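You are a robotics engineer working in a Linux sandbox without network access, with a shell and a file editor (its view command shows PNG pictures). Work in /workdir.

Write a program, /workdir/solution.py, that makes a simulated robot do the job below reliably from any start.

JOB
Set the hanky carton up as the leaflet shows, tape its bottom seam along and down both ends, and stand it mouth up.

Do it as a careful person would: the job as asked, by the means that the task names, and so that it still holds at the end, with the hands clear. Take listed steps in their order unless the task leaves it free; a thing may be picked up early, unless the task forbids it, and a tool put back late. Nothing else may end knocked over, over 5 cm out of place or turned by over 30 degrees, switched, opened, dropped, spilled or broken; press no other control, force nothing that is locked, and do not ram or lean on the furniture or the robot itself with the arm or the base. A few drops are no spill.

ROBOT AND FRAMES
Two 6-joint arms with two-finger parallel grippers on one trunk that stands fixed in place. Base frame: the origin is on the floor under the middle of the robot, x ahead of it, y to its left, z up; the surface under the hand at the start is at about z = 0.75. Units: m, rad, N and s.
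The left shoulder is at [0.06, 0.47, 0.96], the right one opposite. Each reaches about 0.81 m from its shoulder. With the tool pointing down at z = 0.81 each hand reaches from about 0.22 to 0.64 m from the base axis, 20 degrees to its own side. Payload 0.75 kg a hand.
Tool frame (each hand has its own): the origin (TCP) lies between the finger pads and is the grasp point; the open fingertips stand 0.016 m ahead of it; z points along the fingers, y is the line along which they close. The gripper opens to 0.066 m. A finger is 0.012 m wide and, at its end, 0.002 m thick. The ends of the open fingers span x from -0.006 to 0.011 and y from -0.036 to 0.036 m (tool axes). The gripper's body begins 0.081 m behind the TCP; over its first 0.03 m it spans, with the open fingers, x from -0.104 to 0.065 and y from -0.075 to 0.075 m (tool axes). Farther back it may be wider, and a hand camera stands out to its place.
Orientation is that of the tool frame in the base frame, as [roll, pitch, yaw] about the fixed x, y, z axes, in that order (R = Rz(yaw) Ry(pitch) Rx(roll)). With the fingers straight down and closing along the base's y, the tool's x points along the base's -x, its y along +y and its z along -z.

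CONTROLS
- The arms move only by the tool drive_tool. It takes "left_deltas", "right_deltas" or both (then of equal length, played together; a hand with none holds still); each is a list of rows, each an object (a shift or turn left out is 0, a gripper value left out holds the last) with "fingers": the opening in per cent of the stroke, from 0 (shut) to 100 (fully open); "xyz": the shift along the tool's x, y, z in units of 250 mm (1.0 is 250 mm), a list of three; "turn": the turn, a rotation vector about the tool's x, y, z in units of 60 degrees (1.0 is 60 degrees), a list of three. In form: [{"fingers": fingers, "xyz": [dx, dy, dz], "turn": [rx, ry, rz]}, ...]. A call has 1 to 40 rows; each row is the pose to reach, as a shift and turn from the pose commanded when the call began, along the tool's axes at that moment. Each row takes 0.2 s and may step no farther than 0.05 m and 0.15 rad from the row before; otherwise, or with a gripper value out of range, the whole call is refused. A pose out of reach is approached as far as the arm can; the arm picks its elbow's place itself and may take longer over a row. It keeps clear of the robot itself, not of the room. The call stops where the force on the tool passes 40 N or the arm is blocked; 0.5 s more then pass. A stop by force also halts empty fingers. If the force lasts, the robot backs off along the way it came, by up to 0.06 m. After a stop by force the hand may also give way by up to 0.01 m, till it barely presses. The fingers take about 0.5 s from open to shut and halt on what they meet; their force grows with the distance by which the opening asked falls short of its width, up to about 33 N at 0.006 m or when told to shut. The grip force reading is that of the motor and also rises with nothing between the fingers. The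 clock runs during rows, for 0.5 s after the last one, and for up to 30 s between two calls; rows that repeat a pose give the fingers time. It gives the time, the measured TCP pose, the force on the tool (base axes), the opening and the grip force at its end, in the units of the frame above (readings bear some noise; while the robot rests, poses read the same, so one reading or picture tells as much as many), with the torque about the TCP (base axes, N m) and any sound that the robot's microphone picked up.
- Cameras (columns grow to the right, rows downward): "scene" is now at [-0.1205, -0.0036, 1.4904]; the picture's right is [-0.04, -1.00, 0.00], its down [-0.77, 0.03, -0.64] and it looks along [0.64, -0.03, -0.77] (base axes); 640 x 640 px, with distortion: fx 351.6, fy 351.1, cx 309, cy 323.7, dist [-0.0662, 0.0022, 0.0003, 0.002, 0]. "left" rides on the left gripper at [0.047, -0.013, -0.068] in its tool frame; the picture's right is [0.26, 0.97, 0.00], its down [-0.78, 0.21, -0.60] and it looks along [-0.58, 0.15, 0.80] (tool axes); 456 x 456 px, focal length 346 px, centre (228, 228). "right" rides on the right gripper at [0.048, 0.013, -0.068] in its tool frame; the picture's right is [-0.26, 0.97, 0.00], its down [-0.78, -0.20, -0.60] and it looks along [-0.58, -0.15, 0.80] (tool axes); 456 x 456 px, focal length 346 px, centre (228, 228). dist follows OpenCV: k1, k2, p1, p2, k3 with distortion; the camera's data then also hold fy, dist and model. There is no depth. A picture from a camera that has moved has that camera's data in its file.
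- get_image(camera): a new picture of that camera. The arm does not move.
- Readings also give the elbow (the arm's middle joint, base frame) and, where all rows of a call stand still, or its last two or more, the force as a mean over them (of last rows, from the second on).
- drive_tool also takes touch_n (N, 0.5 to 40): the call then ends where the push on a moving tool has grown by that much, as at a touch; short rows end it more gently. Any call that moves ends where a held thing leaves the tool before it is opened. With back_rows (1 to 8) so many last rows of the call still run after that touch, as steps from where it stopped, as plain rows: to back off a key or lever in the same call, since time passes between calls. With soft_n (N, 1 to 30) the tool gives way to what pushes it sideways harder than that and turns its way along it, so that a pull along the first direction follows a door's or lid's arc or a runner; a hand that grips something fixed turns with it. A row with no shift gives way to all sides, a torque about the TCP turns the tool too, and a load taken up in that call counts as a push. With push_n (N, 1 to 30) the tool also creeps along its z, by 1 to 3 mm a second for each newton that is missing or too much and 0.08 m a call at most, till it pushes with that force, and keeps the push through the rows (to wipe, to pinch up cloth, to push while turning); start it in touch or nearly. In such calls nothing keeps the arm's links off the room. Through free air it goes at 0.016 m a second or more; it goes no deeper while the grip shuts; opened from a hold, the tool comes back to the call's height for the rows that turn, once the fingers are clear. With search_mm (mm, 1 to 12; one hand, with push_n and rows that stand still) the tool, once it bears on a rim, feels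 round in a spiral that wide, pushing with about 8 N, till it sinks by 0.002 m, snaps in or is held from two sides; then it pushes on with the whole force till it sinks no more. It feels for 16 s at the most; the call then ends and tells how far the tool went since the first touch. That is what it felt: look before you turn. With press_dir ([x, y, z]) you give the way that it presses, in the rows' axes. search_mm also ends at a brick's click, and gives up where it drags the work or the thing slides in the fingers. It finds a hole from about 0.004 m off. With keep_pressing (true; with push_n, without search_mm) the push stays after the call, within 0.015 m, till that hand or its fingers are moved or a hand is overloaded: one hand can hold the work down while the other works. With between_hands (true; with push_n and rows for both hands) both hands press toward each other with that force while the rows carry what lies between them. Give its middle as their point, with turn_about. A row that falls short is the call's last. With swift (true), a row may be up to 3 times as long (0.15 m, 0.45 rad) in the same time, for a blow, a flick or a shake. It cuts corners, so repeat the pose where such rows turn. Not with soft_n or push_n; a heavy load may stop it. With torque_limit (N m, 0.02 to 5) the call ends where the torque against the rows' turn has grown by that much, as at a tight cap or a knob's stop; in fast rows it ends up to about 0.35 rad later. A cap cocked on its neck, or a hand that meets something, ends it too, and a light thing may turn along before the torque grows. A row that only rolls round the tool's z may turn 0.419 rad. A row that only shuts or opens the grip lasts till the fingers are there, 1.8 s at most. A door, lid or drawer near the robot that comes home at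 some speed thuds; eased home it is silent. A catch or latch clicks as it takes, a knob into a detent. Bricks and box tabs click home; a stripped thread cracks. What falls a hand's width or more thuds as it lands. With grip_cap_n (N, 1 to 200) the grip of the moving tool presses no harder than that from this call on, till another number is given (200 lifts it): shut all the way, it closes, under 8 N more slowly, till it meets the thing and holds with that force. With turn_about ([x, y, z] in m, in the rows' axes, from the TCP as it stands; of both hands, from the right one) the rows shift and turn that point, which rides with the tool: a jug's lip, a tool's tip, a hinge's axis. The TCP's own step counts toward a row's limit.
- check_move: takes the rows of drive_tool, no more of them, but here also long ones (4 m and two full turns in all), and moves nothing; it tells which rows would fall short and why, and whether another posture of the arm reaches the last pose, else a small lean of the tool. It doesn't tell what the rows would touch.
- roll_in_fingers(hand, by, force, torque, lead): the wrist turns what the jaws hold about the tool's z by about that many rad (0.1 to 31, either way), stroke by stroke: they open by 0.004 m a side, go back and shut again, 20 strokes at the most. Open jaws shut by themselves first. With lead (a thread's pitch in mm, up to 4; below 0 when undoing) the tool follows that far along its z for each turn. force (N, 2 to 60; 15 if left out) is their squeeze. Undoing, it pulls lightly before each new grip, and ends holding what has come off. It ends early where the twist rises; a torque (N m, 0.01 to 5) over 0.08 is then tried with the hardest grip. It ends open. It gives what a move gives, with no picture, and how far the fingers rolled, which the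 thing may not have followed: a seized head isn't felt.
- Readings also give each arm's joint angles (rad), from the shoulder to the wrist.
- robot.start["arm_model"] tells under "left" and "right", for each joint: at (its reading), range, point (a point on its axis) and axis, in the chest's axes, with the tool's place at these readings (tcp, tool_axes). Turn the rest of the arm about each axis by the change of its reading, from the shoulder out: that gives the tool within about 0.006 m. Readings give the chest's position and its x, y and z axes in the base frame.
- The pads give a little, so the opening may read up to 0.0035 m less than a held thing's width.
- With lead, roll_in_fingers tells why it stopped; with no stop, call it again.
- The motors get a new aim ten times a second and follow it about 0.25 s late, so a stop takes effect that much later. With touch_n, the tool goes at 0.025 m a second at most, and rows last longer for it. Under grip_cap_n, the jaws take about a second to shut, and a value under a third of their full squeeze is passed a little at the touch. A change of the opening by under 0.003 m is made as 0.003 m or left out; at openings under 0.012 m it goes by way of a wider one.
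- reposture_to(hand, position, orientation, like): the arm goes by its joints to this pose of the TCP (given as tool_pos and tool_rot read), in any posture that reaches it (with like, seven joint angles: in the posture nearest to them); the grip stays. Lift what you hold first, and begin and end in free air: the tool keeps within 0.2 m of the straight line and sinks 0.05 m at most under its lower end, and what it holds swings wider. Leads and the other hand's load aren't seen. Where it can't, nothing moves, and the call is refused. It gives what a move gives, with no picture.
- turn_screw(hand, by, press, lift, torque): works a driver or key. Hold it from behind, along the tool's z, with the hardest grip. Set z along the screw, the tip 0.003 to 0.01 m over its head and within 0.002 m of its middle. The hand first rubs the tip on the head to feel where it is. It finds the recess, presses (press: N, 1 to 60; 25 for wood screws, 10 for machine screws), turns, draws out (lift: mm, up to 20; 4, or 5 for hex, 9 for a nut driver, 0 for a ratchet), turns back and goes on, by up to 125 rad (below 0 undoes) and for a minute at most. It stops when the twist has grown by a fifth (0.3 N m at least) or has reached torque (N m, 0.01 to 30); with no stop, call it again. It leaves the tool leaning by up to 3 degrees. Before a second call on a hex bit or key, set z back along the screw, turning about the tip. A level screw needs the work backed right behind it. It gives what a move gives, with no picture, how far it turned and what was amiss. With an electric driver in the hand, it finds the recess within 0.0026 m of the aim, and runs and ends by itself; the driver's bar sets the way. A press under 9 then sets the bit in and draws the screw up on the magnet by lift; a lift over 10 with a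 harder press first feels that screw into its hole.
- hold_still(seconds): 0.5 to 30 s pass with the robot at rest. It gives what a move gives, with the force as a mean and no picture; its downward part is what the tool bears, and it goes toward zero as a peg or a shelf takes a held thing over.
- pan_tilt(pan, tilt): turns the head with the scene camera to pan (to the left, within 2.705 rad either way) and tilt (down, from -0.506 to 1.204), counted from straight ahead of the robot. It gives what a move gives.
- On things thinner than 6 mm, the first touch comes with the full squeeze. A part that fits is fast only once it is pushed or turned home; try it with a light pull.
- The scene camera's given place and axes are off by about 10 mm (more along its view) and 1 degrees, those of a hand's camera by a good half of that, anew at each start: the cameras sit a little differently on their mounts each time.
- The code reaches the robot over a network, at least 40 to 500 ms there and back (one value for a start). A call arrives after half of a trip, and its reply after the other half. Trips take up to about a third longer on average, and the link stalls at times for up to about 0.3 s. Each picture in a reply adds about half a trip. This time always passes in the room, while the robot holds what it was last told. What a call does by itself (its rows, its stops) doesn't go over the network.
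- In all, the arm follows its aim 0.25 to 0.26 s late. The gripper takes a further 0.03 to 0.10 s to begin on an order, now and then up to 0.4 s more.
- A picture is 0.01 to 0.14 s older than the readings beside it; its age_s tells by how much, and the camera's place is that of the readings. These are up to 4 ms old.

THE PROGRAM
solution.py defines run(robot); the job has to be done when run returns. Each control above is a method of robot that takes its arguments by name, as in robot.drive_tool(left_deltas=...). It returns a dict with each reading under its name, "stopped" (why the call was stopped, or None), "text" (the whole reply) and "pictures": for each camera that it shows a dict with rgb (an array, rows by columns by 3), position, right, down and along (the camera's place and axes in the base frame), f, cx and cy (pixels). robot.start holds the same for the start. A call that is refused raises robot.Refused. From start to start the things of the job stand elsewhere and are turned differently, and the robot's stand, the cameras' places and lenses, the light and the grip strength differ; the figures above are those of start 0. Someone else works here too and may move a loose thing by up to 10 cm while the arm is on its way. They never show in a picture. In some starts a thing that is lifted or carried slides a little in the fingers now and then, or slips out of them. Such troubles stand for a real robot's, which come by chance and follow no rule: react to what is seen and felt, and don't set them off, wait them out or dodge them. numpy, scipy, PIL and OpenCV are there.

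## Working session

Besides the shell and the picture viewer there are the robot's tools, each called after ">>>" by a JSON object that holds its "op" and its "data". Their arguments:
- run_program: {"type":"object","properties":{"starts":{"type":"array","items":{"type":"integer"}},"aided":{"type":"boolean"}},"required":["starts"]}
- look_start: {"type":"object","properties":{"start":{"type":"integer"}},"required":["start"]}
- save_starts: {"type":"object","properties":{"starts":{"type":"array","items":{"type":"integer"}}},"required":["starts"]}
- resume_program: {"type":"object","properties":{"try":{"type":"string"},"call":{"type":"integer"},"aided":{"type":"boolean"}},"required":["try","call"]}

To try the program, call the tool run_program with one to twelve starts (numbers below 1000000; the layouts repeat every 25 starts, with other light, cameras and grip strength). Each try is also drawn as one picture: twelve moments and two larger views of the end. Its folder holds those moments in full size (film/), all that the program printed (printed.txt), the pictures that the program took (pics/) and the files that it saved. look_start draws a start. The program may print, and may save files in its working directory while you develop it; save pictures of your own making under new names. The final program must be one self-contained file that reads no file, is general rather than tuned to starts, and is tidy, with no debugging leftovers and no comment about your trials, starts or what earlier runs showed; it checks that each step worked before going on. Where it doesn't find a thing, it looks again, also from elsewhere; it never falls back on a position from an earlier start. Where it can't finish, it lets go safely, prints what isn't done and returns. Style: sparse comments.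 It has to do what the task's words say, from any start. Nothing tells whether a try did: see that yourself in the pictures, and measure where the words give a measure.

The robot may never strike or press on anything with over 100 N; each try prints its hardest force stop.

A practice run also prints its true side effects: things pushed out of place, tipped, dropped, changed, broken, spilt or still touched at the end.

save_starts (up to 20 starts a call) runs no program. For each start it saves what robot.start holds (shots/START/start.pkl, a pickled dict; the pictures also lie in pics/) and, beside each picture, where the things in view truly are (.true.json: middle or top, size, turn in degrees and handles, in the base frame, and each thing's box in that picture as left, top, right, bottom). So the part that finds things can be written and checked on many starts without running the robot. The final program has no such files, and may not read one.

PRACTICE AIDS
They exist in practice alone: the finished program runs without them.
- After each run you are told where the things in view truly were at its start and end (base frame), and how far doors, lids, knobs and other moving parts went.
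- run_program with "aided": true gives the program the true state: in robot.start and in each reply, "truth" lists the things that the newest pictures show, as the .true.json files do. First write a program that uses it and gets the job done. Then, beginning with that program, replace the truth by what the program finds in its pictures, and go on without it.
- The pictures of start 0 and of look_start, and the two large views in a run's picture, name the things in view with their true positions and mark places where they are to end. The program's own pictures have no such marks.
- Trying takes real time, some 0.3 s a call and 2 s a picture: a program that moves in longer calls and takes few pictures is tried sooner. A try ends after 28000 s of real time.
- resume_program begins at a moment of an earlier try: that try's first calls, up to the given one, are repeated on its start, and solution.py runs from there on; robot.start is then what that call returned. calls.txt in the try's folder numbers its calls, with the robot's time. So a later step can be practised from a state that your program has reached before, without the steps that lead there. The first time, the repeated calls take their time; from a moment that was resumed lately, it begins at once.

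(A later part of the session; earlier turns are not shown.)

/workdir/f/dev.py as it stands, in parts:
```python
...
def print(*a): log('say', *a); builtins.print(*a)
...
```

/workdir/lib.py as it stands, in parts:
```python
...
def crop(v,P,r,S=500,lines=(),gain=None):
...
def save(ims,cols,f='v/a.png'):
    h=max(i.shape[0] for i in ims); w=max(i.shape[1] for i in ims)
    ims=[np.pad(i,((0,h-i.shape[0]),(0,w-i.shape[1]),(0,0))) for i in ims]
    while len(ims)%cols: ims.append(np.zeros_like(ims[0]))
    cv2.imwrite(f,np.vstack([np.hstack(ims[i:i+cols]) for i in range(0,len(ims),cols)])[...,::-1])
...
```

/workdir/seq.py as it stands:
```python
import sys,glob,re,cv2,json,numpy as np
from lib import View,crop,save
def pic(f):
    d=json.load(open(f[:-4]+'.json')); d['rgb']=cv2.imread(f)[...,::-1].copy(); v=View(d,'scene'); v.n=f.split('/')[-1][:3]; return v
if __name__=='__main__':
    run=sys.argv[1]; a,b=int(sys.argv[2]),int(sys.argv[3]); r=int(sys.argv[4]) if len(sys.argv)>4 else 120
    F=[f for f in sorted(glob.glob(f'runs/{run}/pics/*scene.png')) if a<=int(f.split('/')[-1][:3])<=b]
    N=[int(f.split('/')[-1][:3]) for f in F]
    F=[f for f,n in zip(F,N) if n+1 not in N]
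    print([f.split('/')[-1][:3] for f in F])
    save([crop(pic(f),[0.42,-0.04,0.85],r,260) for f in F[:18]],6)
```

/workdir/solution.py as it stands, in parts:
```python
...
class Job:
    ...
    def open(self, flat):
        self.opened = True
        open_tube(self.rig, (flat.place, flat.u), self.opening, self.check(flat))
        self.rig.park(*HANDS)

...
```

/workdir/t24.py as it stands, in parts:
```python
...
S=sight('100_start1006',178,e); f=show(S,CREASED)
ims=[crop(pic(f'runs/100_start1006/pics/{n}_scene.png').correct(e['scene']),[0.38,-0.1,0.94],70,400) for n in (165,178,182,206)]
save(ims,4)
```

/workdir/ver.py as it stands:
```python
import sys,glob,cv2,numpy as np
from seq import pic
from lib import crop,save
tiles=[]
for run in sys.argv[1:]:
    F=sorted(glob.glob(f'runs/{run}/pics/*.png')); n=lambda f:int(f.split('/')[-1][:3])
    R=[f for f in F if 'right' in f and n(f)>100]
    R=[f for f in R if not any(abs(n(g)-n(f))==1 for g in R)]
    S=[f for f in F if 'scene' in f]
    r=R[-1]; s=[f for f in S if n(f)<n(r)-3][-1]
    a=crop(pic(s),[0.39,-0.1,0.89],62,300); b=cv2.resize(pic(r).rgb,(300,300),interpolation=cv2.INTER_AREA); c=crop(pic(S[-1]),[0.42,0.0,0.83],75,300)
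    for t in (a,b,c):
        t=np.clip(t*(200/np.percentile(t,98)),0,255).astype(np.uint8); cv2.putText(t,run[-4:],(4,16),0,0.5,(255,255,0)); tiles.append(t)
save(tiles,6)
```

>>> {"op": "run_program", "data": {"starts": [1020,1021,1022,1023,1024,1025,1028,1030,1031,1033]}}

```text
start 1020: the program ran to its end; ended at 962 s after 387 calls; force stops 0; side effects: none; picture: runs/111_start1020/film.png
truly, at the start (base frame, m): hanky carton middle [0.455, -0.047, 0.751], turned -118.0 degrees; hanky carton back top flap middle [0.47, -0.213, 0.76], turned to 0.0 degrees (shut 90.0, open 0.0); hanky carton back wall middle [0.39, -0.171, 0.76], turned to 178.0 degrees (shut 90.0, open 0.0); blue tape gun middle [0.471, -0.432, 0.779], turned -29.0 degrees; hanky carton back bottom flap middle [0.31, -0.13, 0.76], turned to 0.0 degrees (shut 90.0, open 0.0); hanky carton left bottom flap middle [0.394, 0.024, 0.757], turned to 0.0 degrees (shut 90.0, open 0.0); hanky carton front bottom flap middle [0.375, -0.006, 0.751], turned to 0.0 degrees (shut 90.0, open 0.0); hanky carton front top flap middle [0.535, -0.089, 0.751], turned to 0.0 degrees (shut 90.0, open 0.0); hanky carton left wall middle [0.471, -0.016, 0.757], turned to 2.0 degrees (shut 90.0, open 0.0); hanky carton left top flap middle [0.548, -0.056, 0.757], turned to 0.0 degrees (shut 90.0, open 0.0); marker pen middle [0.605, 0.325, 0.759], turned 7.0 degrees
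truly, at the end (base frame, m): hanky carton middle [0.486, 0.004, 0.806], turned -109.0 degrees; hanky carton left top flap middle [0.453, 0.128, 0.893], turned to 0.0 degrees (shut 90.0, open 0.0); blue tape gun middle [0.47, -0.437, 0.779], turned -29.0 degrees; hanky carton right top flap middle [0.383, -0.073, 0.893], turned to 0.0 degrees (shut 90.0, open 0.0); hanky carton back top flap middle [0.35, 0.051, 0.897], turned to -0.3 degrees (shut 90.0, open 0.0); hanky carton left wall middle [0.453, 0.128, 0.806], turned to 89.8 degrees (shut 90.0, open 0.0); new tape roll middle [0.605, 0.415, 0.774], turned -90.0 degrees; marker pen middle [0.605, 0.325, 0.759], turned 7.0 degrees; hanky carton front top flap middle [0.485, 0.004, 0.897], turned to 1.0 degrees (shut 90.0, open 0.0); hanky carton right wall middle [0.383, -0.073, 0.806], turned to 89.8 degrees (shut 90.0, open 0.0)
truly, parts that move: hanky carton back top flap turns from 90 (shut) to 0 (open) degrees: 0 at the start, -4.3 to 1 on the way, -0.3 at the end; hanky carton back wall turns from 90 (shut) to 0 (open) degrees: 178 at the start, 45 to 178 on the way, 90.2 at the end; hanky carton back bottom flap turns from 90 (shut) to 0 (open) degrees: 0 at the start, -3.9 to 90.5 on the way, 90.3 at the end; hanky carton left bottom flap turns from 90 (shut) to 0 (open) degrees: 0 at the start, 0 to 158 on the way, 90.3 at the end; hanky carton front bottom flap turns from 90 (shut) to 0 (open) degrees: 0 at the start, -0.7 to 90.5 on the way, 90.4 at the end; hanky carton front top flap turns from 90 (shut) to 0 (open) degrees: 0 at the start, 0 to 8.8 on the way, 1 at the end; hanky carton left wall turns from 90 (shut) to 0 (open) degrees: 2 at the start, 2 to 135 on the way, 89.8 at the end;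 hanky carton left top flap turns from 90 (shut) to 0 (open) degrees: 0 at the start, 0 to 0 on the way, 0 at the end
Looking again, since stopped in row 21 (right hand): the held thing left the tool; the commanded pose is now the measured one.
The carton is set up, taped and stands mouth up.

start 1021: the program ran to its end; ended at 626 s after 299 calls; force stops 0; side effects: none; picture: runs/111_start1021/film.png
truly, at the start (base frame, m): hanky carton middle [0.413, -0.038, 0.751], turned -98.0 degrees; hanky carton back wall middle [0.393, -0.176, 0.76], turned to 178.0 degrees (shut 90.0, open 0.0); hanky carton back bottom flap middle [0.304, -0.163, 0.76], turned to 0.0 degrees (shut 90.0, open 0.0); hanky carton back top flap middle [0.483, -0.189, 0.76], turned to 0.0 degrees (shut 90.0, open 0.0); hanky carton front bottom flap middle [0.324, -0.025, 0.751], turned to 0.0 degrees (shut 90.0, open 0.0); hanky carton left bottom flap middle [0.332, 0.01, 0.757], turned to 0.0 degrees (shut 90.0, open 0.0); hanky carton left wall middle [0.418, -0.003, 0.757], turned to 2.0 degrees (shut 90.0, open 0.0); hanky carton front top flap middle [0.503, -0.051, 0.751], turned to 0.0 degrees (shut 90.0, open 0.0); hanky carton left top flap middle [0.504, -0.016, 0.757], turned to 0.0 degrees (shut 90.0, open 0.0); blue tape gun middle [0.44, -0.448, 0.779], turned -4.0 degrees; carton leaflet middle [0.703, -0.066, 0.883], turned -79.0 degrees; marker pen middle [0.555, 0.275, 0.759], turned 7.0 degrees; new tape roll middle [0.555, 0.365, 0.774], turned -90.0 degrees
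truly, at the end (base frame, m): hanky carton middle [0.49, 0.007, 0.806], turned -108.0 degrees; hanky carton left top flap middle [0.453, 0.127, 0.893], turned to -0.0 degrees (shut 90.0, open 0.0); blue tape gun middle [0.441, -0.446, 0.779], turned -8.0 degrees; hanky carton right top flap middle [0.388, -0.076, 0.893], turned to -0.0 degrees (shut 90.0, open 0.0); new tape roll middle [0.555, 0.365, 0.774], turned -90.0 degrees; hanky carton left wall middle [0.453, 0.127, 0.806], turned to 87.2 degrees (shut 90.0, open 0.0); hanky carton back top flap middle [0.352, 0.044, 0.897], turned to 0.7 degrees (shut 90.0, open 0.0); marker pen middle [0.555, 0.275, 0.759], turned 7.0 degrees; hanky carton front top flap middle [0.489, 0.007, 0.897], turned to 1.0 degrees (shut 90.0, open 0.0); hanky carton right wall middle [0.388, -0.076, 0.806], turned to 87.2 degrees (shut 90.0, open 0.0)
truly, parts that move: hanky carton back wall turns from 90 (shut) to 0 (open) degrees: 178 at the start, 45 to 178 on the way, 92.8 at the end; hanky carton back bottom flap turns from 90 (shut) to 0 (open) degrees: 0 at the start, -4.3 to 90.4 on the way, 90.2 at the end; hanky carton back top flap turns from 90 (shut) to 0 (open) degrees: 0 at the start, -8.4 to 1.6 on the way, 0.7 at the end; hanky carton front bottom flap turns from 90 (shut) to 0 (open) degrees: 0 at the start, -1.6 to 90.4 on the way, 90.2 at the end; hanky carton left bottom flap turns from 90 (shut) to 0 (open) degrees: 0 at the start, 0 to 157 on the way, 90.2 at the end; hanky carton left wall turns from 90 (shut) to 0 (open) degrees: 2 at the start, 2 to 135.1 on the way, 87.2 at the end; hanky carton front top flap turns from 90 (shut) to 0 (open) degrees: 0 at the start, 0 to 13 on the way, 1 at the end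; hanky carton left top flap turns from 90 (shut) to 0 (open) degrees: 0 at the start, 0 to 0 on the way, -0 at the end
The carton is set up, taped and stands mouth up.

start 1022: the program ran to its end; ended at 1460 s after 636 calls; force stops 0; side effects: none; picture: runs/111_start1022/film.png
truly, at the start (base frame, m): hanky carton middle [0.453, 0.069, 0.751], turned -140.0 degrees; hanky carton back wall middle [0.346, -0.021, 0.76], turned to 178.0 degrees (shut 90.0, open 0.0); hanky carton left bottom flap middle [0.423, 0.158, 0.757], turned to 0.0 degrees (shut 90.0, open 0.0); hanky carton back bottom flap middle [0.287, 0.047, 0.76], turned to 0.0 degrees (shut 90.0, open 0.0); hanky carton front bottom flap middle [0.394, 0.138, 0.751], turned to 0.0 degrees (shut 90.0, open 0.0); hanky carton back top flap middle [0.405, -0.09, 0.76], turned to 0.0 degrees (shut 90.0, open 0.0); hanky carton left wall middle [0.479, 0.092, 0.757], turned to 2.0 degrees (shut 90.0, open 0.0); marker pen middle [0.555, 0.375, 0.759], turned 7.0 degrees; hanky carton front top flap middle [0.511, 0.001, 0.751], turned to 0.0 degrees (shut 90.0, open 0.0); hanky carton left top flap middle [0.536, 0.026, 0.757], turned to 0.0 degrees (shut 90.0, open 0.0); new tape roll middle [0.555, 0.465, 0.774], turned -90.0 degrees; blue tape gun middle [0.452, -0.344, 0.779], turned 17.0 degrees
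truly, at the end (base frame, m): hanky carton middle [0.415, -0.217, 0.875], turned -24.0 degrees; hanky carton front bottom flap middle [0.429, -0.185, 0.93], turned to 90.4 degrees (shut 90.0, open 0.0); hanky carton right bottom flap middle [0.51, -0.181, 0.926], turned to 91.7 degrees (shut 90.0, open 0.0); hanky carton back bottom flap middle [0.46, -0.119, 0.93], turned to 90.4 degrees (shut 90.0, open 0.0); hanky carton left bottom flap middle [0.379, -0.124, 0.926], turned to 91.1 degrees (shut 90.0, open 0.0); hanky carton right wall middle [0.542, -0.195, 0.875], turned to 89.2 degrees (shut 90.0, open 0.0); blue tape gun middle [0.454, -0.338, 0.779], turned 26.0 degrees; hanky carton left wall middle [0.347, -0.109, 0.875], turned to 89.2 degrees (shut 90.0, open 0.0); hanky carton back wall middle [0.474, -0.087, 0.875], turned to 90.8 degrees (shut 90.0, open 0.0); hanky carton front top flap middle [0.416, -0.213, 0.785], turned to 6.6 degrees (shut 90.0, open 0.0); marker pen middle [0.555, 0.375, 0.759], turned 7.0 degrees; new tape roll middle [0.555, 0.465, 0.774], turned -90.0 degrees; hanky carton right top flap middle [0.542, -0.195, 0.788], turned to -0.0 degrees (shut 90.0, open 0.0); hanky carton left top flap middle [0.347, -0.109, 0.788], turned to 0.3 degrees (shut 90.0, open 0.0); hanky carton back top flap middle [0.475, -0.085, 0.785], turned to -3.6 degrees (shut 90.0, open 0.0)
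truly, parts that move: hanky carton back wall turns from 90 (shut) to 0 (open) degrees: 178 at the start, 45 to 178 on the way, 90.8 at the end; hanky carton left bottom flap turns from 90 (shut) to 0 (open) degrees: 0 at the start, 0 to 158.1 on the way, 91.1 at the end; hanky carton back bottom flap turns from 90 (shut) to 0 (open) degrees: 0 at the start, -3.7 to 90.6 on the way, 90.4 at the end; hanky carton front bottom flap turns from 90 (shut) to 0 (open) degrees: 0 at the start, -1.5 to 91 on the way, 90.4 at the end; hanky carton back top flap turns from 90 (shut) to 0 (open) degrees: 0 at the start, -15.6 to 2.3 on the way, -3.6 at the end; hanky carton left wall turns from 90 (shut) to 0 (open) degrees: 2 at the start, 2 to 135 on the way, 89.2 at the end; hanky carton front top flap turns from 90 (shut) to 0 (open) degrees: 0 at the start, 0 to 18.4 on the way, 6.6 at the end; hanky carton left top flap turns from 90 (shut) to 0 (open) degrees: 0 at the start, 0 to 0.3 on the way, 0.3 at the end
Looking again, since stopped in row 27 (right hand): the held thing left the tool; the commanded pose is now the measured one.
Looking again, since the tape does not run along the seam and down both ends.
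Looking again, since the tape parted.
Looking again, since the tape parted.
Looking again, since the carton's corners are out of reach.
Looking again, since the carton's corners are out of reach.
Looking again, since the carton's corners are out of reach.
Looking again, since the carton's corners are out of reach.
Looking again, since the carton's corners are out of reach.
Looking again, since the carton's corners are out of reach.
Not done: the carton is not taped and stood mouth up with the gun put back, since a step does not have its effect.

start 1023: the program ran to its end; ended at 618 s after 296 calls; force stops 0; side effects: none; picture: runs/111_start1023/film.png
truly, at the start (base frame, m): hanky carton middle [0.389, -0.019, 0.751], turned -79.0 degrees; hanky carton back bottom flap middle [0.327, -0.174, 0.76], turned to 0.0 degrees (shut 90.0, open 0.0); hanky carton back wall middle [0.416, -0.157, 0.76], turned to 178.0 degrees (shut 90.0, open 0.0); hanky carton back top flap middle [0.505, -0.139, 0.76], turned to 0.0 degrees (shut 90.0, open 0.0); hanky carton front bottom flap middle [0.3, -0.037, 0.751], turned to 0.0 degrees (shut 90.0, open 0.0); hanky carton left bottom flap middle [0.296, -0.002, 0.757], turned to 0.0 degrees (shut 90.0, open 0.0); hanky carton left wall middle [0.382, 0.015, 0.757], turned to 2.0 degrees (shut 90.0, open 0.0); hanky carton front top flap middle [0.477, -0.002, 0.751], turned to 0.0 degrees (shut 90.0, open 0.0); hanky carton left top flap middle [0.467, 0.032, 0.757], turned to 0.0 degrees (shut 90.0, open 0.0); blue tape gun middle [0.479, -0.472, 0.779], turned 22.0 degrees; carton leaflet middle [0.765, -0.076, 0.883], turned -79.0 degrees
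truly, at the end (base frame, m): hanky carton middle [0.477, 0.012, 0.806], turned -107.0 degrees; hanky carton left top flap middle [0.439, 0.134, 0.893], turned to -0.0 degrees (shut 90.0, open 0.0); hanky carton right top flap middle [0.377, -0.07, 0.893], turned to 0.0 degrees (shut 90.0, open 0.0); blue tape gun middle [0.477, -0.489, 0.779], turned 23.0 degrees; hanky carton back top flap middle [0.339, 0.052, 0.897], turned to 0.1 degrees (shut 90.0, open 0.0); hanky carton left wall middle [0.439, 0.134, 0.806], turned to 88.8 degrees (shut 90.0, open 0.0); new tape roll middle [0.605, 0.365, 0.774], turned -90.0 degrees; hanky carton front top flap middle [0.476, 0.012, 0.897], turned to 1.0 degrees (shut 90.0, open 0.0); marker pen middle [0.605, 0.275, 0.759], turned 7.0 degrees; hanky carton right wall middle [0.376, -0.07, 0.806], turned to 88.8 degrees (shut 90.0, open 0.0)
truly, parts that move: hanky carton back bottom flap turns from 90 (shut) to 0 (open) degrees: 0 at the start, -2.7 to 90.4 on the way, 90.3 at the end; hanky carton back wall turns from 90 (shut) to 0 (open) degrees: 178 at the start, 45 to 178 on the way, 91.2 at the end; hanky carton back top flap turns from 90 (shut) to 0 (open) degrees: 0 at the start, -4.6 to 2.8 on the way, 0.1 at the end; hanky carton front bottom flap turns from 90 (shut) to 0 (open) degrees: 0 at the start, -3.3 to 90.5 on the way, 90.3 at the end; hanky carton left bottom flap turns from 90 (shut) to 0 (open) degrees: 0 at the start, 0 to 157.9 on the way, 90 at the end; hanky carton left wall turns from 90 (shut) to 0 (open) degrees: 2 at the start, 2 to 135 on the way, 88.8 at the end; hanky carton front top flap turns from 90 (shut) to 0 (open) degrees: 0 at the start, -0.1 to 8.8 on the way, 1 at the end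; hanky carton left top flap turns from 90 (shut) to 0 (open) degrees: 0 at the start, 0 to 0 on the way, -0 at the end
Looking again, since stopped in row 33 (right hand): the held thing left the tool; the commanded pose is now the measured one.
The carton is set up, taped and stands mouth up.

start 1024: the program ran to its end; ended at 737 s after 322 calls; force stops 0; side effects: none; picture: runs/111_start1024/film.png
truly, at the start (base frame, m): hanky carton middle [0.358, -0.075, 0.751], turned -72.0 degrees; hanky carton back bottom flap middle [0.314, -0.235, 0.76], turned to 0.0 degrees (shut 90.0, open 0.0); hanky carton back wall middle [0.4, -0.208, 0.76], turned to 178.0 degrees (shut 90.0, open 0.0); hanky carton back top flap middle [0.486, -0.181, 0.76], turned to 0.0 degrees (shut 90.0, open 0.0); hanky carton front bottom flap middle [0.272, -0.102, 0.751], turned to 0.0 degrees (shut 90.0, open 0.0); hanky carton left wall middle [0.347, -0.041, 0.757], turned to 2.0 degrees (shut 90.0, open 0.0); hanky carton left bottom flap middle [0.265, -0.067, 0.757], turned to 0.0 degrees (shut 90.0, open 0.0); blue tape gun middle [0.418, -0.407, 0.779], turned -9.0 degrees; hanky carton left top flap middle [0.43, -0.015, 0.757], turned to 0.0 degrees (shut 90.0, open 0.0); hanky carton front top flap middle [0.444, -0.047, 0.751], turned to 0.0 degrees (shut 90.0, open 0.0)
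truly, at the end (base frame, m): hanky carton middle [0.482, 0.004, 0.806], turned -108.0 degrees; hanky carton left top flap middle [0.446, 0.128, 0.893], turned to 0.0 degrees (shut 90.0, open 0.0); blue tape gun middle [0.42, -0.406, 0.779], turned -9.0 degrees; hanky carton right top flap middle [0.381, -0.075, 0.893], turned to 0.0 degrees (shut 90.0, open 0.0); new tape roll middle [0.555, 0.415, 0.774], turned -90.0 degrees; marker pen middle [0.555, 0.325, 0.759], turned 7.0 degrees; hanky carton back top flap middle [0.346, 0.049, 0.897], turned to 0.9 degrees (shut 90.0, open 0.0); hanky carton left wall middle [0.446, 0.128, 0.806], turned to 90.3 degrees (shut 90.0, open 0.0); hanky carton front top flap middle [0.481, 0.004, 0.897], turned to 0.9 degrees (shut 90.0, open 0.0); hanky carton right wall middle [0.381, -0.075, 0.806], turned to 90.3 degrees (shut 90.0, open 0.0)
truly, parts that move: hanky carton back bottom flap turns from 90 (shut) to 0 (open) degrees: 0 at the start, -3.9 to 90.8 on the way, 90.4 at the end; hanky carton back wall turns from 90 (shut) to 0 (open) degrees: 178 at the start, 45 to 178 on the way, 89.7 at the end; hanky carton back top flap turns from 90 (shut) to 0 (open) degrees: 0 at the start, -4.9 to 1.5 on the way, 0.9 at the end; hanky carton front bottom flap turns from 90 (shut) to 0 (open) degrees: 0 at the start, -1.8 to 91.1 on the way, 90.3 at the end; hanky carton left wall turns from 90 (shut) to 0 (open) degrees: 2 at the start, 2 to 135 on the way, 90.3 at the end; hanky carton left bottom flap turns from 90 (shut) to 0 (open) degrees: 0 at the start, 0 to 158 on the way, 90.4 at the end; hanky carton left top flap turns from 90 (shut) to 0 (open) degrees: 0 at the start, 0 to 0 on the way, 0 at the end; hanky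 carton front top flap turns from 90 (shut) to 0 (open) degrees: 0 at the start, 0 to 9.3 on the way, 0.9 at the end
The carton is set up, taped and stands mouth up.

start 1025: the program ran to its end; ended at 1149 s after 453 calls; force stops 0; side effects: none; picture: runs/111_start1025/film.png
truly, at the start (base frame, m): hanky carton back bottom flap middle [0.417, -0.097, 0.76], turned to 0.0 degrees (shut 90.0, open 0.0); hanky carton left bottom flap middle [0.398, 0.077, 0.757], turned to 0.0 degrees (shut 90.0, open 0.0); hanky carton front bottom flap middle [0.399, 0.041, 0.751], turned to 0.0 degrees (shut 90.0, open 0.0); hanky carton back wall middle [0.507, -0.086, 0.76], turned to 178.0 degrees (shut 90.0, open 0.0); hanky carton left wall middle [0.484, 0.088, 0.757], turned to 2.0 degrees (shut 90.0, open 0.0); blue tape gun middle [0.463, -0.285, 0.779], turned 10.0 degrees; hanky carton back top flap middle [0.596, -0.074, 0.76], turned to 0.0 degrees (shut 90.0, open 0.0); hanky carton left top flap middle [0.57, 0.099, 0.757], turned to 0.0 degrees (shut 90.0, open 0.0)
truly, at the end (base frame, m): hanky carton middle [0.488, 0.006, 0.806], turned -108.0 degrees; hanky carton left top flap middle [0.452, 0.128, 0.893], turned to -0.0 degrees (shut 90.0, open 0.0); blue tape gun middle [0.468, -0.284, 0.779], turned 14.0 degrees; hanky carton right top flap middle [0.387, -0.075, 0.893], turned to 0.1 degrees (shut 90.0, open 0.0); hanky carton left wall middle [0.452, 0.128, 0.806], turned to 89.2 degrees (shut 90.0, open 0.0); hanky carton back top flap middle [0.35, 0.048, 0.897], turned to -0.8 degrees (shut 90.0, open 0.0); marker pen middle [0.605, 0.425, 0.759], turned 7.0 degrees; hanky carton front top flap middle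 [0.487, 0.006, 0.897], turned to 0.9 degrees (shut 90.0, open 0.0); new tape roll middle [0.605, 0.515, 0.774], turned -90.0 degrees; hanky carton right wall middle [0.386, -0.075, 0.806], turned to 89.2 degrees (shut 90.0, open 0.0); hanky carton back wall middle [0.351, 0.048, 0.806], turned to 90.8 degrees (shut 90.0, open 0.0); hanky carton left bottom flap middle [0.441, 0.094, 0.755], turned to 90.0 degrees (shut 90.0, open 0.0)
truly, parts that move: hanky carton back bottom flap turns from 90 (shut) to 0 (open) degrees: 0 at the start, -3.8 to 90.5 on the way, 90.3 at the end; hanky carton left bottom flap turns from 90 (shut) to 0 (open) degrees: 0 at the start, 0 to 157.7 on the way, 90 at the end; hanky carton front bottom flap turns from 90 (shut) to 0 (open) degrees: 0 at the start, -1.1 to 90.5 on the way, 90.3 at the end; hanky carton back wall turns from 90 (shut) to 0 (open) degrees: 178 at the start, 45 to 178 on the way, 90.8 at the end; hanky carton left wall turns from 90 (shut) to 0 (open) degrees: 2 at the start, 2 to 135 on the way, 89.2 at the end; hanky carton back top flap turns from 90 (shut) to 0 (open) degrees: 0 at the start, -5.2 to 2.4 on the way, -0.8 at the end; hanky carton left top flap turns from 90 (shut) to 0 (open) degrees: 0 at the start, 0 to 0 on the way, -0 at the end; hanky carton front top flap turns from 90 (shut) to 0 (open) degrees: 0 at the start, 0 to 10.2 on the way, 0.9 at the end
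Looking again, since stopped in row 18 (right hand): the held thing left the tool; the commanded pose is now the measured one.
Looking again, since stopped in row 4 (right hand): the held thing left the tool; the commanded pose is now the measured one.
The carton is set up, taped and stands mouth up.

start 1028: the program ran to its end; ended at 692 s after 312 calls; force stops 0; side effects: none; picture: runs/111_start1028/film.png
truly, at the start (base frame, m): hanky carton middle [0.405, -0.131, 0.751], turned -63.0 degrees; hanky carton back bottom flap middle [0.387, -0.296, 0.76], turned to 0.0 degrees (shut 90.0, open 0.0); hanky carton back wall middle [0.468, -0.256, 0.76], turned to 178.0 degrees (shut 90.0, open 0.0); blue tape gun middle [0.476, -0.474, 0.779], turned -22.0 degrees; hanky carton back top flap middle [0.548, -0.215, 0.76], turned to 0.0 degrees (shut 90.0, open 0.0); hanky carton front bottom flap middle [0.324, -0.171, 0.751], turned to 0.0 degrees (shut 90.0, open 0.0); hanky carton left bottom flap middle [0.311, -0.138, 0.757], turned to 0.0 degrees (shut 90.0, open 0.0); hanky carton left wall middle [0.389, -0.099, 0.757], turned to 2.0 degrees (shut 90.0, open 0.0); hanky carton left top flap middle [0.467, -0.06, 0.757], turned to 0.0 degrees (shut 90.0, open 0.0); hanky carton front top flap middle [0.486, -0.09, 0.751], turned to 0.0 degrees (shut 90.0, open 0.0); carton leaflet middle [0.715, -0.043, 0.883], turned -73.0 degrees; marker pen middle [0.605, 0.275, 0.759], turned 7.0 degrees
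truly, at the end (base frame, m): hanky carton middle [0.479, 0.009, 0.806], turned -107.0 degrees; hanky carton left top flap middle [0.442, 0.132, 0.893], turned to 0.0 degrees (shut 90.0, open 0.0); hanky carton right top flap middle [0.379, -0.07, 0.893], turned to 0.9 degrees (shut 90.0, open 0.0); blue tape gun middle [0.493, -0.477, 0.779], turned -22.0 degrees; hanky carton back top flap middle [0.343, 0.052, 0.897], turned to 0.5 degrees (shut 90.0, open 0.0); hanky carton left wall middle [0.442, 0.132, 0.806], turned to 90.1 degrees (shut 90.0, open 0.0); new tape roll middle [0.605, 0.365, 0.774], turned -90.0 degrees; marker pen middle [0.605, 0.275, 0.759], turned 7.0 degrees; hanky carton front top flap middle [0.478, 0.009, 0.897], turned to 1.2 degrees (shut 90.0, open 0.0); hanky carton right wall middle [0.379, -0.071, 0.806], turned to 90.1 degrees (shut 90.0, open 0.0)
truly, parts that move: hanky carton back bottom flap turns from 90 (shut) to 0 (open) degrees: 0 at the start, -3.3 to 90.4 on the way, 90.3 at the end; hanky carton back wall turns from 90 (shut) to 0 (open) degrees: 178 at the start, 45 to 178 on the way, 89.9 at the end; hanky carton back top flap turns from 90 (shut) to 0 (open) degrees: 0 at the start, -4.2 to 1.9 on the way, 0.5 at the end; hanky carton front bottom flap turns from 90 (shut) to 0 (open) degrees: 0 at the start, -1.6 to 90.4 on the way, 90.3 at the end; hanky carton left bottom flap turns from 90 (shut) to 0 (open) degrees: 0 at the start, 0 to 158.1 on the way, 90 at the end; hanky carton left wall turns from 90 (shut) to 0 (open) degrees: 2 at the start, 2 to 135 on the way, 90.1 at the end; hanky carton left top flap turns from 90 (shut) to 0 (open) degrees: 0 at the start, 0 to 0 on the way, 0 at the end; hanky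 carton front top flap turns from 90 (shut) to 0 (open) degrees: 0 at the start, 0 to 8.9 on the way, 1.2 at the end
The carton is set up, taped and stands mouth up.

start 1030: the program ran to its end; ended at 839 s after 352 calls; force stops 0; side effects: none; picture: runs/111_start1030/film.png
truly, at the start (base frame, m): hanky carton middle [0.523, -0.037, 0.751], turned -97.0 degrees; hanky carton back bottom flap middle [0.417, -0.166, 0.76], turned to 0.0 degrees (shut 90.0, open 0.0); hanky carton left bottom flap middle [0.44, 0.008, 0.757], turned to 0.0 degrees (shut 90.0, open 0.0); hanky carton front bottom flap middle [0.433, -0.027, 0.751], turned to 0.0 degrees (shut 90.0, open 0.0); hanky carton back wall middle [0.506, -0.176, 0.76], turned to 178.0 degrees (shut 90.0, open 0.0); hanky carton left wall middle [0.527, -0.003, 0.757], turned to 2.0 degrees (shut 90.0, open 0.0); hanky carton back top flap middle [0.596, -0.187, 0.76], turned to 0.0 degrees (shut 90.0, open 0.0); hanky carton left top flap middle [0.613, -0.013, 0.757], turned to 0.0 degrees (shut 90.0, open 0.0); hanky carton front top flap middle [0.613, -0.048, 0.751], turned to 0.0 degrees (shut 90.0, open 0.0); blue tape gun middle [0.517, -0.42, 0.779], turned 6.0 degrees
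truly, at the end (base frame, m): hanky carton middle [0.504, 0.011, 0.806], turned -109.0 degrees; hanky carton left top flap middle [0.47, 0.132, 0.893], turned to 0.0 degrees (shut 90.0, open 0.0); hanky carton right top flap middle [0.401, -0.07, 0.893], turned to 0.0 degrees (shut 90.0, open 0.0); blue tape gun middle [0.517, -0.411, 0.779], turned 13.0 degrees; hanky carton back top flap middle [0.366, 0.051, 0.897], turned to -0.2 degrees (shut 90.0, open 0.0); hanky carton left wall middle [0.47, 0.132, 0.806], turned to 87.2 degrees (shut 90.0, open 0.0); hanky carton front top flap middle [0.504, 0.011, 0.897], turned to 0.9 degrees (shut 90.0, open 0.0); new tape roll middle [0.655, 0.415, 0.774], turned -90.0 degrees; hanky carton right wall middle [0.401, -0.07, 0.806], turned to 87.2 degrees (shut 90.0, open 0.0); marker pen middle [0.655, 0.325, 0.759], turned 7.0 degrees; hanky carton back wall middle [0.367, 0.051, 0.806], turned to 92.8 degrees (shut 90.0, open 0.0)
truly, parts that move: hanky carton back bottom flap turns from 90 (shut) to 0 (open) degrees: 0 at the start, -4 to 90.4 on the way, 90.2 at the end; hanky carton left bottom flap turns from 90 (shut) to 0 (open) degrees: 0 at the start, 0 to 157.6 on the way, 90.9 at the end; hanky carton front bottom flap turns from 90 (shut) to 0 (open) degrees: 0 at the start, -1.3 to 90.4 on the way, 90.1 at the end; hanky carton back wall turns from 90 (shut) to 0 (open) degrees: 178 at the start, 45 to 178 on the way, 92.8 at the end; hanky carton left wall turns from 90 (shut) to 0 (open) degrees: 2 at the start, 2 to 135 on the way, 87.2 at the end; hanky carton back top flap turns from 90 (shut) to 0 (open) degrees: 0 at the start, -5.2 to 1.7 on the way, -0.2 at the end; hanky carton left top flap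 turns from 90 (shut) to 0 (open) degrees: 0 at the start, 0 to 0 on the way, 0 at the end; hanky carton front top flap turns from 90 (shut) to 0 (open) degrees: 0 at the start, -0.2 to 14.4 on the way, 0.9 at the end
Looking again, since stopped in row 5 (right hand): the held thing left the tool; the commanded pose is now the measured one.
The carton is set up, taped and stands mouth up.

start 1031: the program ran to its end; ended at 633 s after 297 calls; force stops 0; side effects: none; picture: runs/111_start1031/film.png
truly, at the start (base frame, m): hanky carton back bottom flap middle [0.359, -0.05, 0.76], turned to 0.0 degrees (shut 90.0, open 0.0); hanky carton back wall middle [0.449, -0.061, 0.76], turned to 178.0 degrees (shut 90.0, open 0.0); marker pen middle [0.605, 0.375, 0.759], turned 7.0 degrees; new tape roll middle [0.605, 0.465, 0.774], turned -90.0 degrees; hanky carton left bottom flap middle [0.384, 0.123, 0.757], turned to 0.0 degrees (shut 90.0, open 0.0); hanky carton left wall middle [0.471, 0.112, 0.757], turned to 2.0 degrees (shut 90.0, open 0.0); hanky carton back top flap middle [0.538, -0.073, 0.76], turned to 0.0 degrees (shut 90.0, open 0.0); hanky carton front bottom flap middle [0.377, 0.089, 0.751], turned to 0.0 degrees (shut 90.0, open 0.0); hanky carton left top flap middle [0.557, 0.101, 0.757], turned to 0.0 degrees (shut 90.0, open 0.0); blue tape gun middle [0.466, -0.352, 0.779], turned 8.0 degrees; hanky carton front top flap middle [0.556, 0.066, 0.751], turned to 0.0 degrees (shut 90.0, open 0.0); carton leaflet middle [0.796, 0.104, 0.883], turned -73.0 degrees
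truly, at the end (base frame, m): hanky carton middle [0.482, 0.013, 0.806], turned -107.0 degrees; hanky carton left top flap middle [0.444, 0.134, 0.893], turned to -0.0 degrees (shut 90.0, open 0.0); blue tape gun middle [0.472, -0.352, 0.779], turned 5.0 degrees; hanky carton right top flap middle [0.382, -0.07, 0.893], turned to 0.2 degrees (shut 90.0, open 0.0); hanky carton back top flap middle [0.344, 0.052, 0.897], turned to -0.0 degrees (shut 90.0, open 0.0); hanky carton left wall middle [0.444, 0.134, 0.806], turned to 88.6 degrees (shut 90.0, open 0.0); marker pen middle [0.605, 0.375, 0.759], turned 7.0 degrees; new tape roll middle [0.605, 0.465, 0.774], turned -90.0 degrees; hanky carton front top flap middle [0.481, 0.013, 0.897], turned to 1.0 degrees (shut 90.0, open 0.0); hanky carton right wall middle [0.382, -0.07, 0.806], turned to 88.7 degrees (shut 90.0, open 0.0); hanky carton back wall middle [0.344, 0.052, 0.806], turned to 91.3 degrees (shut 90.0, open 0.0)
truly, parts that move: hanky carton back bottom flap turns from 90 (shut) to 0 (open) degrees: 0 at the start, -3.7 to 90.4 on the way, 90.2 at the end; hanky carton back wall turns from 90 (shut) to 0 (open) degrees: 178 at the start, 45 to 178 on the way, 91.3 at the end; hanky carton left bottom flap turns from 90 (shut) to 0 (open) degrees: 0 at the start, 0 to 158.4 on the way, 90 at the end; hanky carton left wall turns from 90 (shut) to 0 (open) degrees: 2 at the start, 2 to 135.1 on the way, 88.6 at the end; hanky carton back top flap turns from 90 (shut) to 0 (open) degrees: 0 at the start, -3.8 to 2.4 on the way, -0 at the end; hanky carton front bottom flap turns from 90 (shut) to 0 (open) degrees: 0 at the start, -1.7 to 90.4 on the way, 90.3 at the end; hanky carton left top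 flap turns from 90 (shut) to 0 (open) degrees: 0 at the start, 0 to 0 on the way, -0 at the end; hanky carton front top flap turns from 90 (shut) to 0 (open) degrees: 0 at the start, 0 to 10 on the way, 1 at the end
The carton is set up, taped and stands mouth up.

start 1033: the program ran to its end; ended at 662 s after 305 calls; force stops 0; side effects: none; picture: runs/111_start1033/film.png
truly, at the start (base frame, m): hanky carton back wall middle [0.385, -0.069, 0.76], turned to 178.0 degrees (shut 90.0, open 0.0); hanky carton back top flap middle [0.468, -0.104, 0.76], turned to 0.0 degrees (shut 90.0, open 0.0); hanky carton back bottom flap middle [0.302, -0.033, 0.76], turned to 0.0 degrees (shut 90.0, open 0.0); hanky carton front top flap middle [0.524, 0.024, 0.751], turned to 0.0 degrees (shut 90.0, open 0.0); hanky carton left wall middle [0.455, 0.092, 0.757], turned to 2.0 degrees (shut 90.0, open 0.0); hanky carton left top flap middle [0.534, 0.058, 0.757], turned to 0.0 degrees (shut 90.0, open 0.0); hanky carton front bottom flap middle [0.358, 0.096, 0.751], turned to 0.0 degrees (shut 90.0, open 0.0); hanky carton left bottom flap middle [0.375, 0.127, 0.757], turned to 0.0 degrees (shut 90.0, open 0.0); blue tape gun middle [0.462, -0.361, 0.779], turned 7.0 degrees; carton leaflet middle [0.773, 0.103, 0.883], turned -102.0 degrees
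truly, at the end (base frame, m): hanky carton middle [0.483, 0.01, 0.806], turned -107.0 degrees; hanky carton left top flap middle [0.446, 0.132, 0.893], turned to 0.0 degrees (shut 90.0, open 0.0); blue tape gun middle [0.468, -0.363, 0.779], turned 3.0 degrees; hanky carton right top flap middle [0.383, -0.07, 0.893], turned to 0.9 degrees (shut 90.0, open 0.0); new tape roll middle [0.555, 0.465, 0.774], turned -90.0 degrees; marker pen middle [0.555, 0.375, 0.759], turned 7.0 degrees; hanky carton back top flap middle [0.346, 0.051, 0.897], turned to 0.8 degrees (shut 90.0, open 0.0); hanky carton left wall middle [0.446, 0.132, 0.806], turned to 89.4 degrees (shut 90.0, open 0.0); hanky carton front top flap middle [0.482, 0.01, 0.897], turned to 1.1 degrees (shut 90.0, open 0.0); hanky carton right wall middle [0.382, -0.071, 0.806], turned to 89.4 degrees (shut 90.0, open 0.0)
truly, parts that move: hanky carton back wall turns from 90 (shut) to 0 (open) degrees: 178 at the start, 45 to 178 on the way, 90.6 at the end; hanky carton back top flap turns from 90 (shut) to 0 (open) degrees: 0 at the start, -5.2 to 2.3 on the way, 0.8 at the end; hanky carton back bottom flap turns from 90 (shut) to 0 (open) degrees: 0 at the start, -3.8 to 90.5 on the way, 90.3 at the end; hanky carton front top flap turns from 90 (shut) to 0 (open) degrees: 0 at the start, 0 to 11 on the way, 1.1 at the end; hanky carton left wall turns from 90 (shut) to 0 (open) degrees: 2 at the start, 2 to 135 on the way, 89.4 at the end; hanky carton left top flap turns from 90 (shut) to 0 (open) degrees: 0 at the start, 0 to 0 on the way, 0 at the end; hanky carton front bottom flap turns from 90 (shut) to 0 (open) degrees: 0 at the start, -1.6 to 90.7 on the way, 90.4 at the end; hanky carton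 left bottom flap turns from 90 (shut) to 0 (open) degrees: 0 at the start, 0 to 158.2 on the way, 90.6 at the end
The carton is set up, taped and stands mouth up.
```

```bash
cd /workdir && cat f/[0-8]*.py | cmp - solution.py && cmp solution.py runs/111_start1020/solution.py && echo same && rm -rf f_old10 && cp -r f f_old10 && python3 ver.py 111_start10{20,21,23,24,25,28,30,31,33} && python3 - <<'E'
from PIL import Image
im=Image.open('/workdir/v/a.png'); im=im.resize((im.width*5//6,im.height*5//6),Image.LANCZOS); im.save('/workdir/v/b.png'); print(im.size)
E
```

```text
same
(1500, 1250)
```

View /workdir/v/b.png

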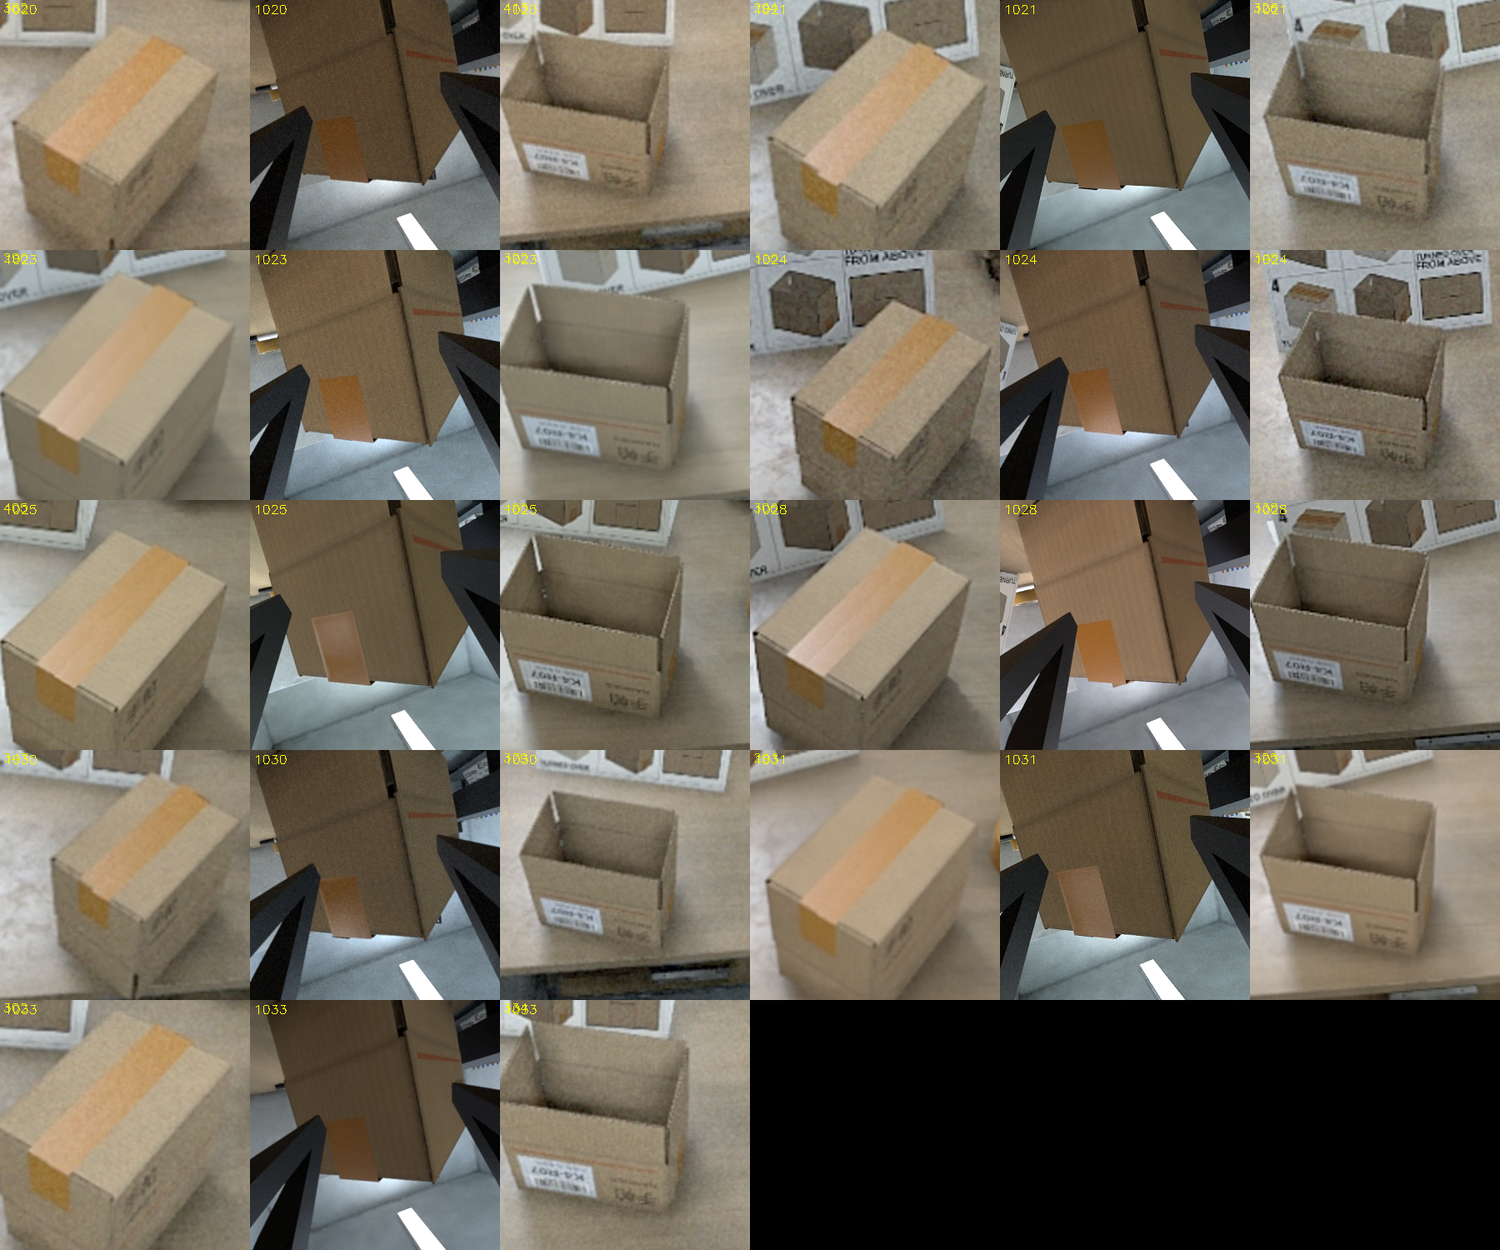

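```bash
cd /workdir && ls runs/111_start1022/pics | grep png | awk -F_ '$1>200' | sed 's/_scene.png//;s/.png//' | tr '\n' ' '; echo; awk '$1>225 && $1<600' runs/111_start1022/calls.txt | awk '{k=substr($4,1,4); if(k!=p){if(p)printf "%s-%s %s; ",a,b,p; a=$1}; p=k; b=$1}'; echo; python3 - <<'E'
import glob,numpy as np
from seq import pic
from lib import crop,save
F=[f for f in sorted(glob.glob('runs/111_start1022/pics/*scene.png')) if 250<=int(f.split('/')[-1][:3])<=640]
N=[int(f.split('/')[-1][:3]) for f in F]
F=[f for f,n in zip(F,N) if n+1 not in N]
print([f.split('/')[-1][:3] for f in F])
T=[crop(pic(f),[0.41,-0.16,0.88],100,250) for f in F[:28]]
save([np.clip(t*(210/np.percentile(t,98)),0,255).astype(np.uint8) for t in T],7)
E
```

```text
207 208 209 212 213 214 221 222 223 225 226 227 244 245 246 249 250 251 255 256 257 258 259 260 262 263 264 271 272 273 358 359 360 361 362 368 369 370 373 374 375 379 380 381 382 383 384 401 402 403 405 406 407 414 415 416 470 471 472 475 476 477 492 493 494 497 498 499 503 504 505 506 507 508 510 511 512 519 520 521 578 579 580 586 587 588 594 595 596 602 603 604 610 611 612 618 619 620 626 627 628 634 635 636 637 638 639 641 642 643 655 656 657 
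226-226 get_; 227-228 driv; 229-231 get_; 232-234 driv; 235-240 get_; 241-241 driv; 242-244 get_; 245-250 driv; 251-253 get_; 254-332 driv; 333-334 repo; 335-339 get_; 340-342 driv; 343-344 repo; 345-347 get_; 348-349 driv; 350-352 get_; 353-355 driv; 356-361 get_; 362-368 driv; 369-369 hold; 370-376 driv; 377-379 get_; 380-380 driv; 381-383 get_; 384-389 driv; 390-392 get_; 393-430 driv; 431-431 repo; 432-442 driv; 443-444 repo; 445-447 get_; 448-449 driv; 450-452 get_; 453-466 driv; 467-469 get_; 470-471 driv; 472-474 get_; 475-477 driv; 478-483 get_; 484-484 driv; 485-487 get_; 488-493 driv; 494-496 get_; 497-537 driv; 538-538 repo; 539-549 driv; 550-551 repo; 552-554 get_; 555-557 driv; 558-559 repo; 560-562 get_; 563-565 driv; 566-567 repo; 568-570 get_; 571-573 driv; 574-575 repo; 576-578 get_; 579-581 driv; 582-583 repo; 584-586 get_; 587-589 driv; 590-591 repo; 592-594 get_; 595-597 driv; 
['251', '260', '264', '273', '362', '370', '375', '384', '403', '407', '416', '472', '477', '494', '499', '508', '512', '521', '580', '588', '596', '604', '612', '620', '628', '639']
```

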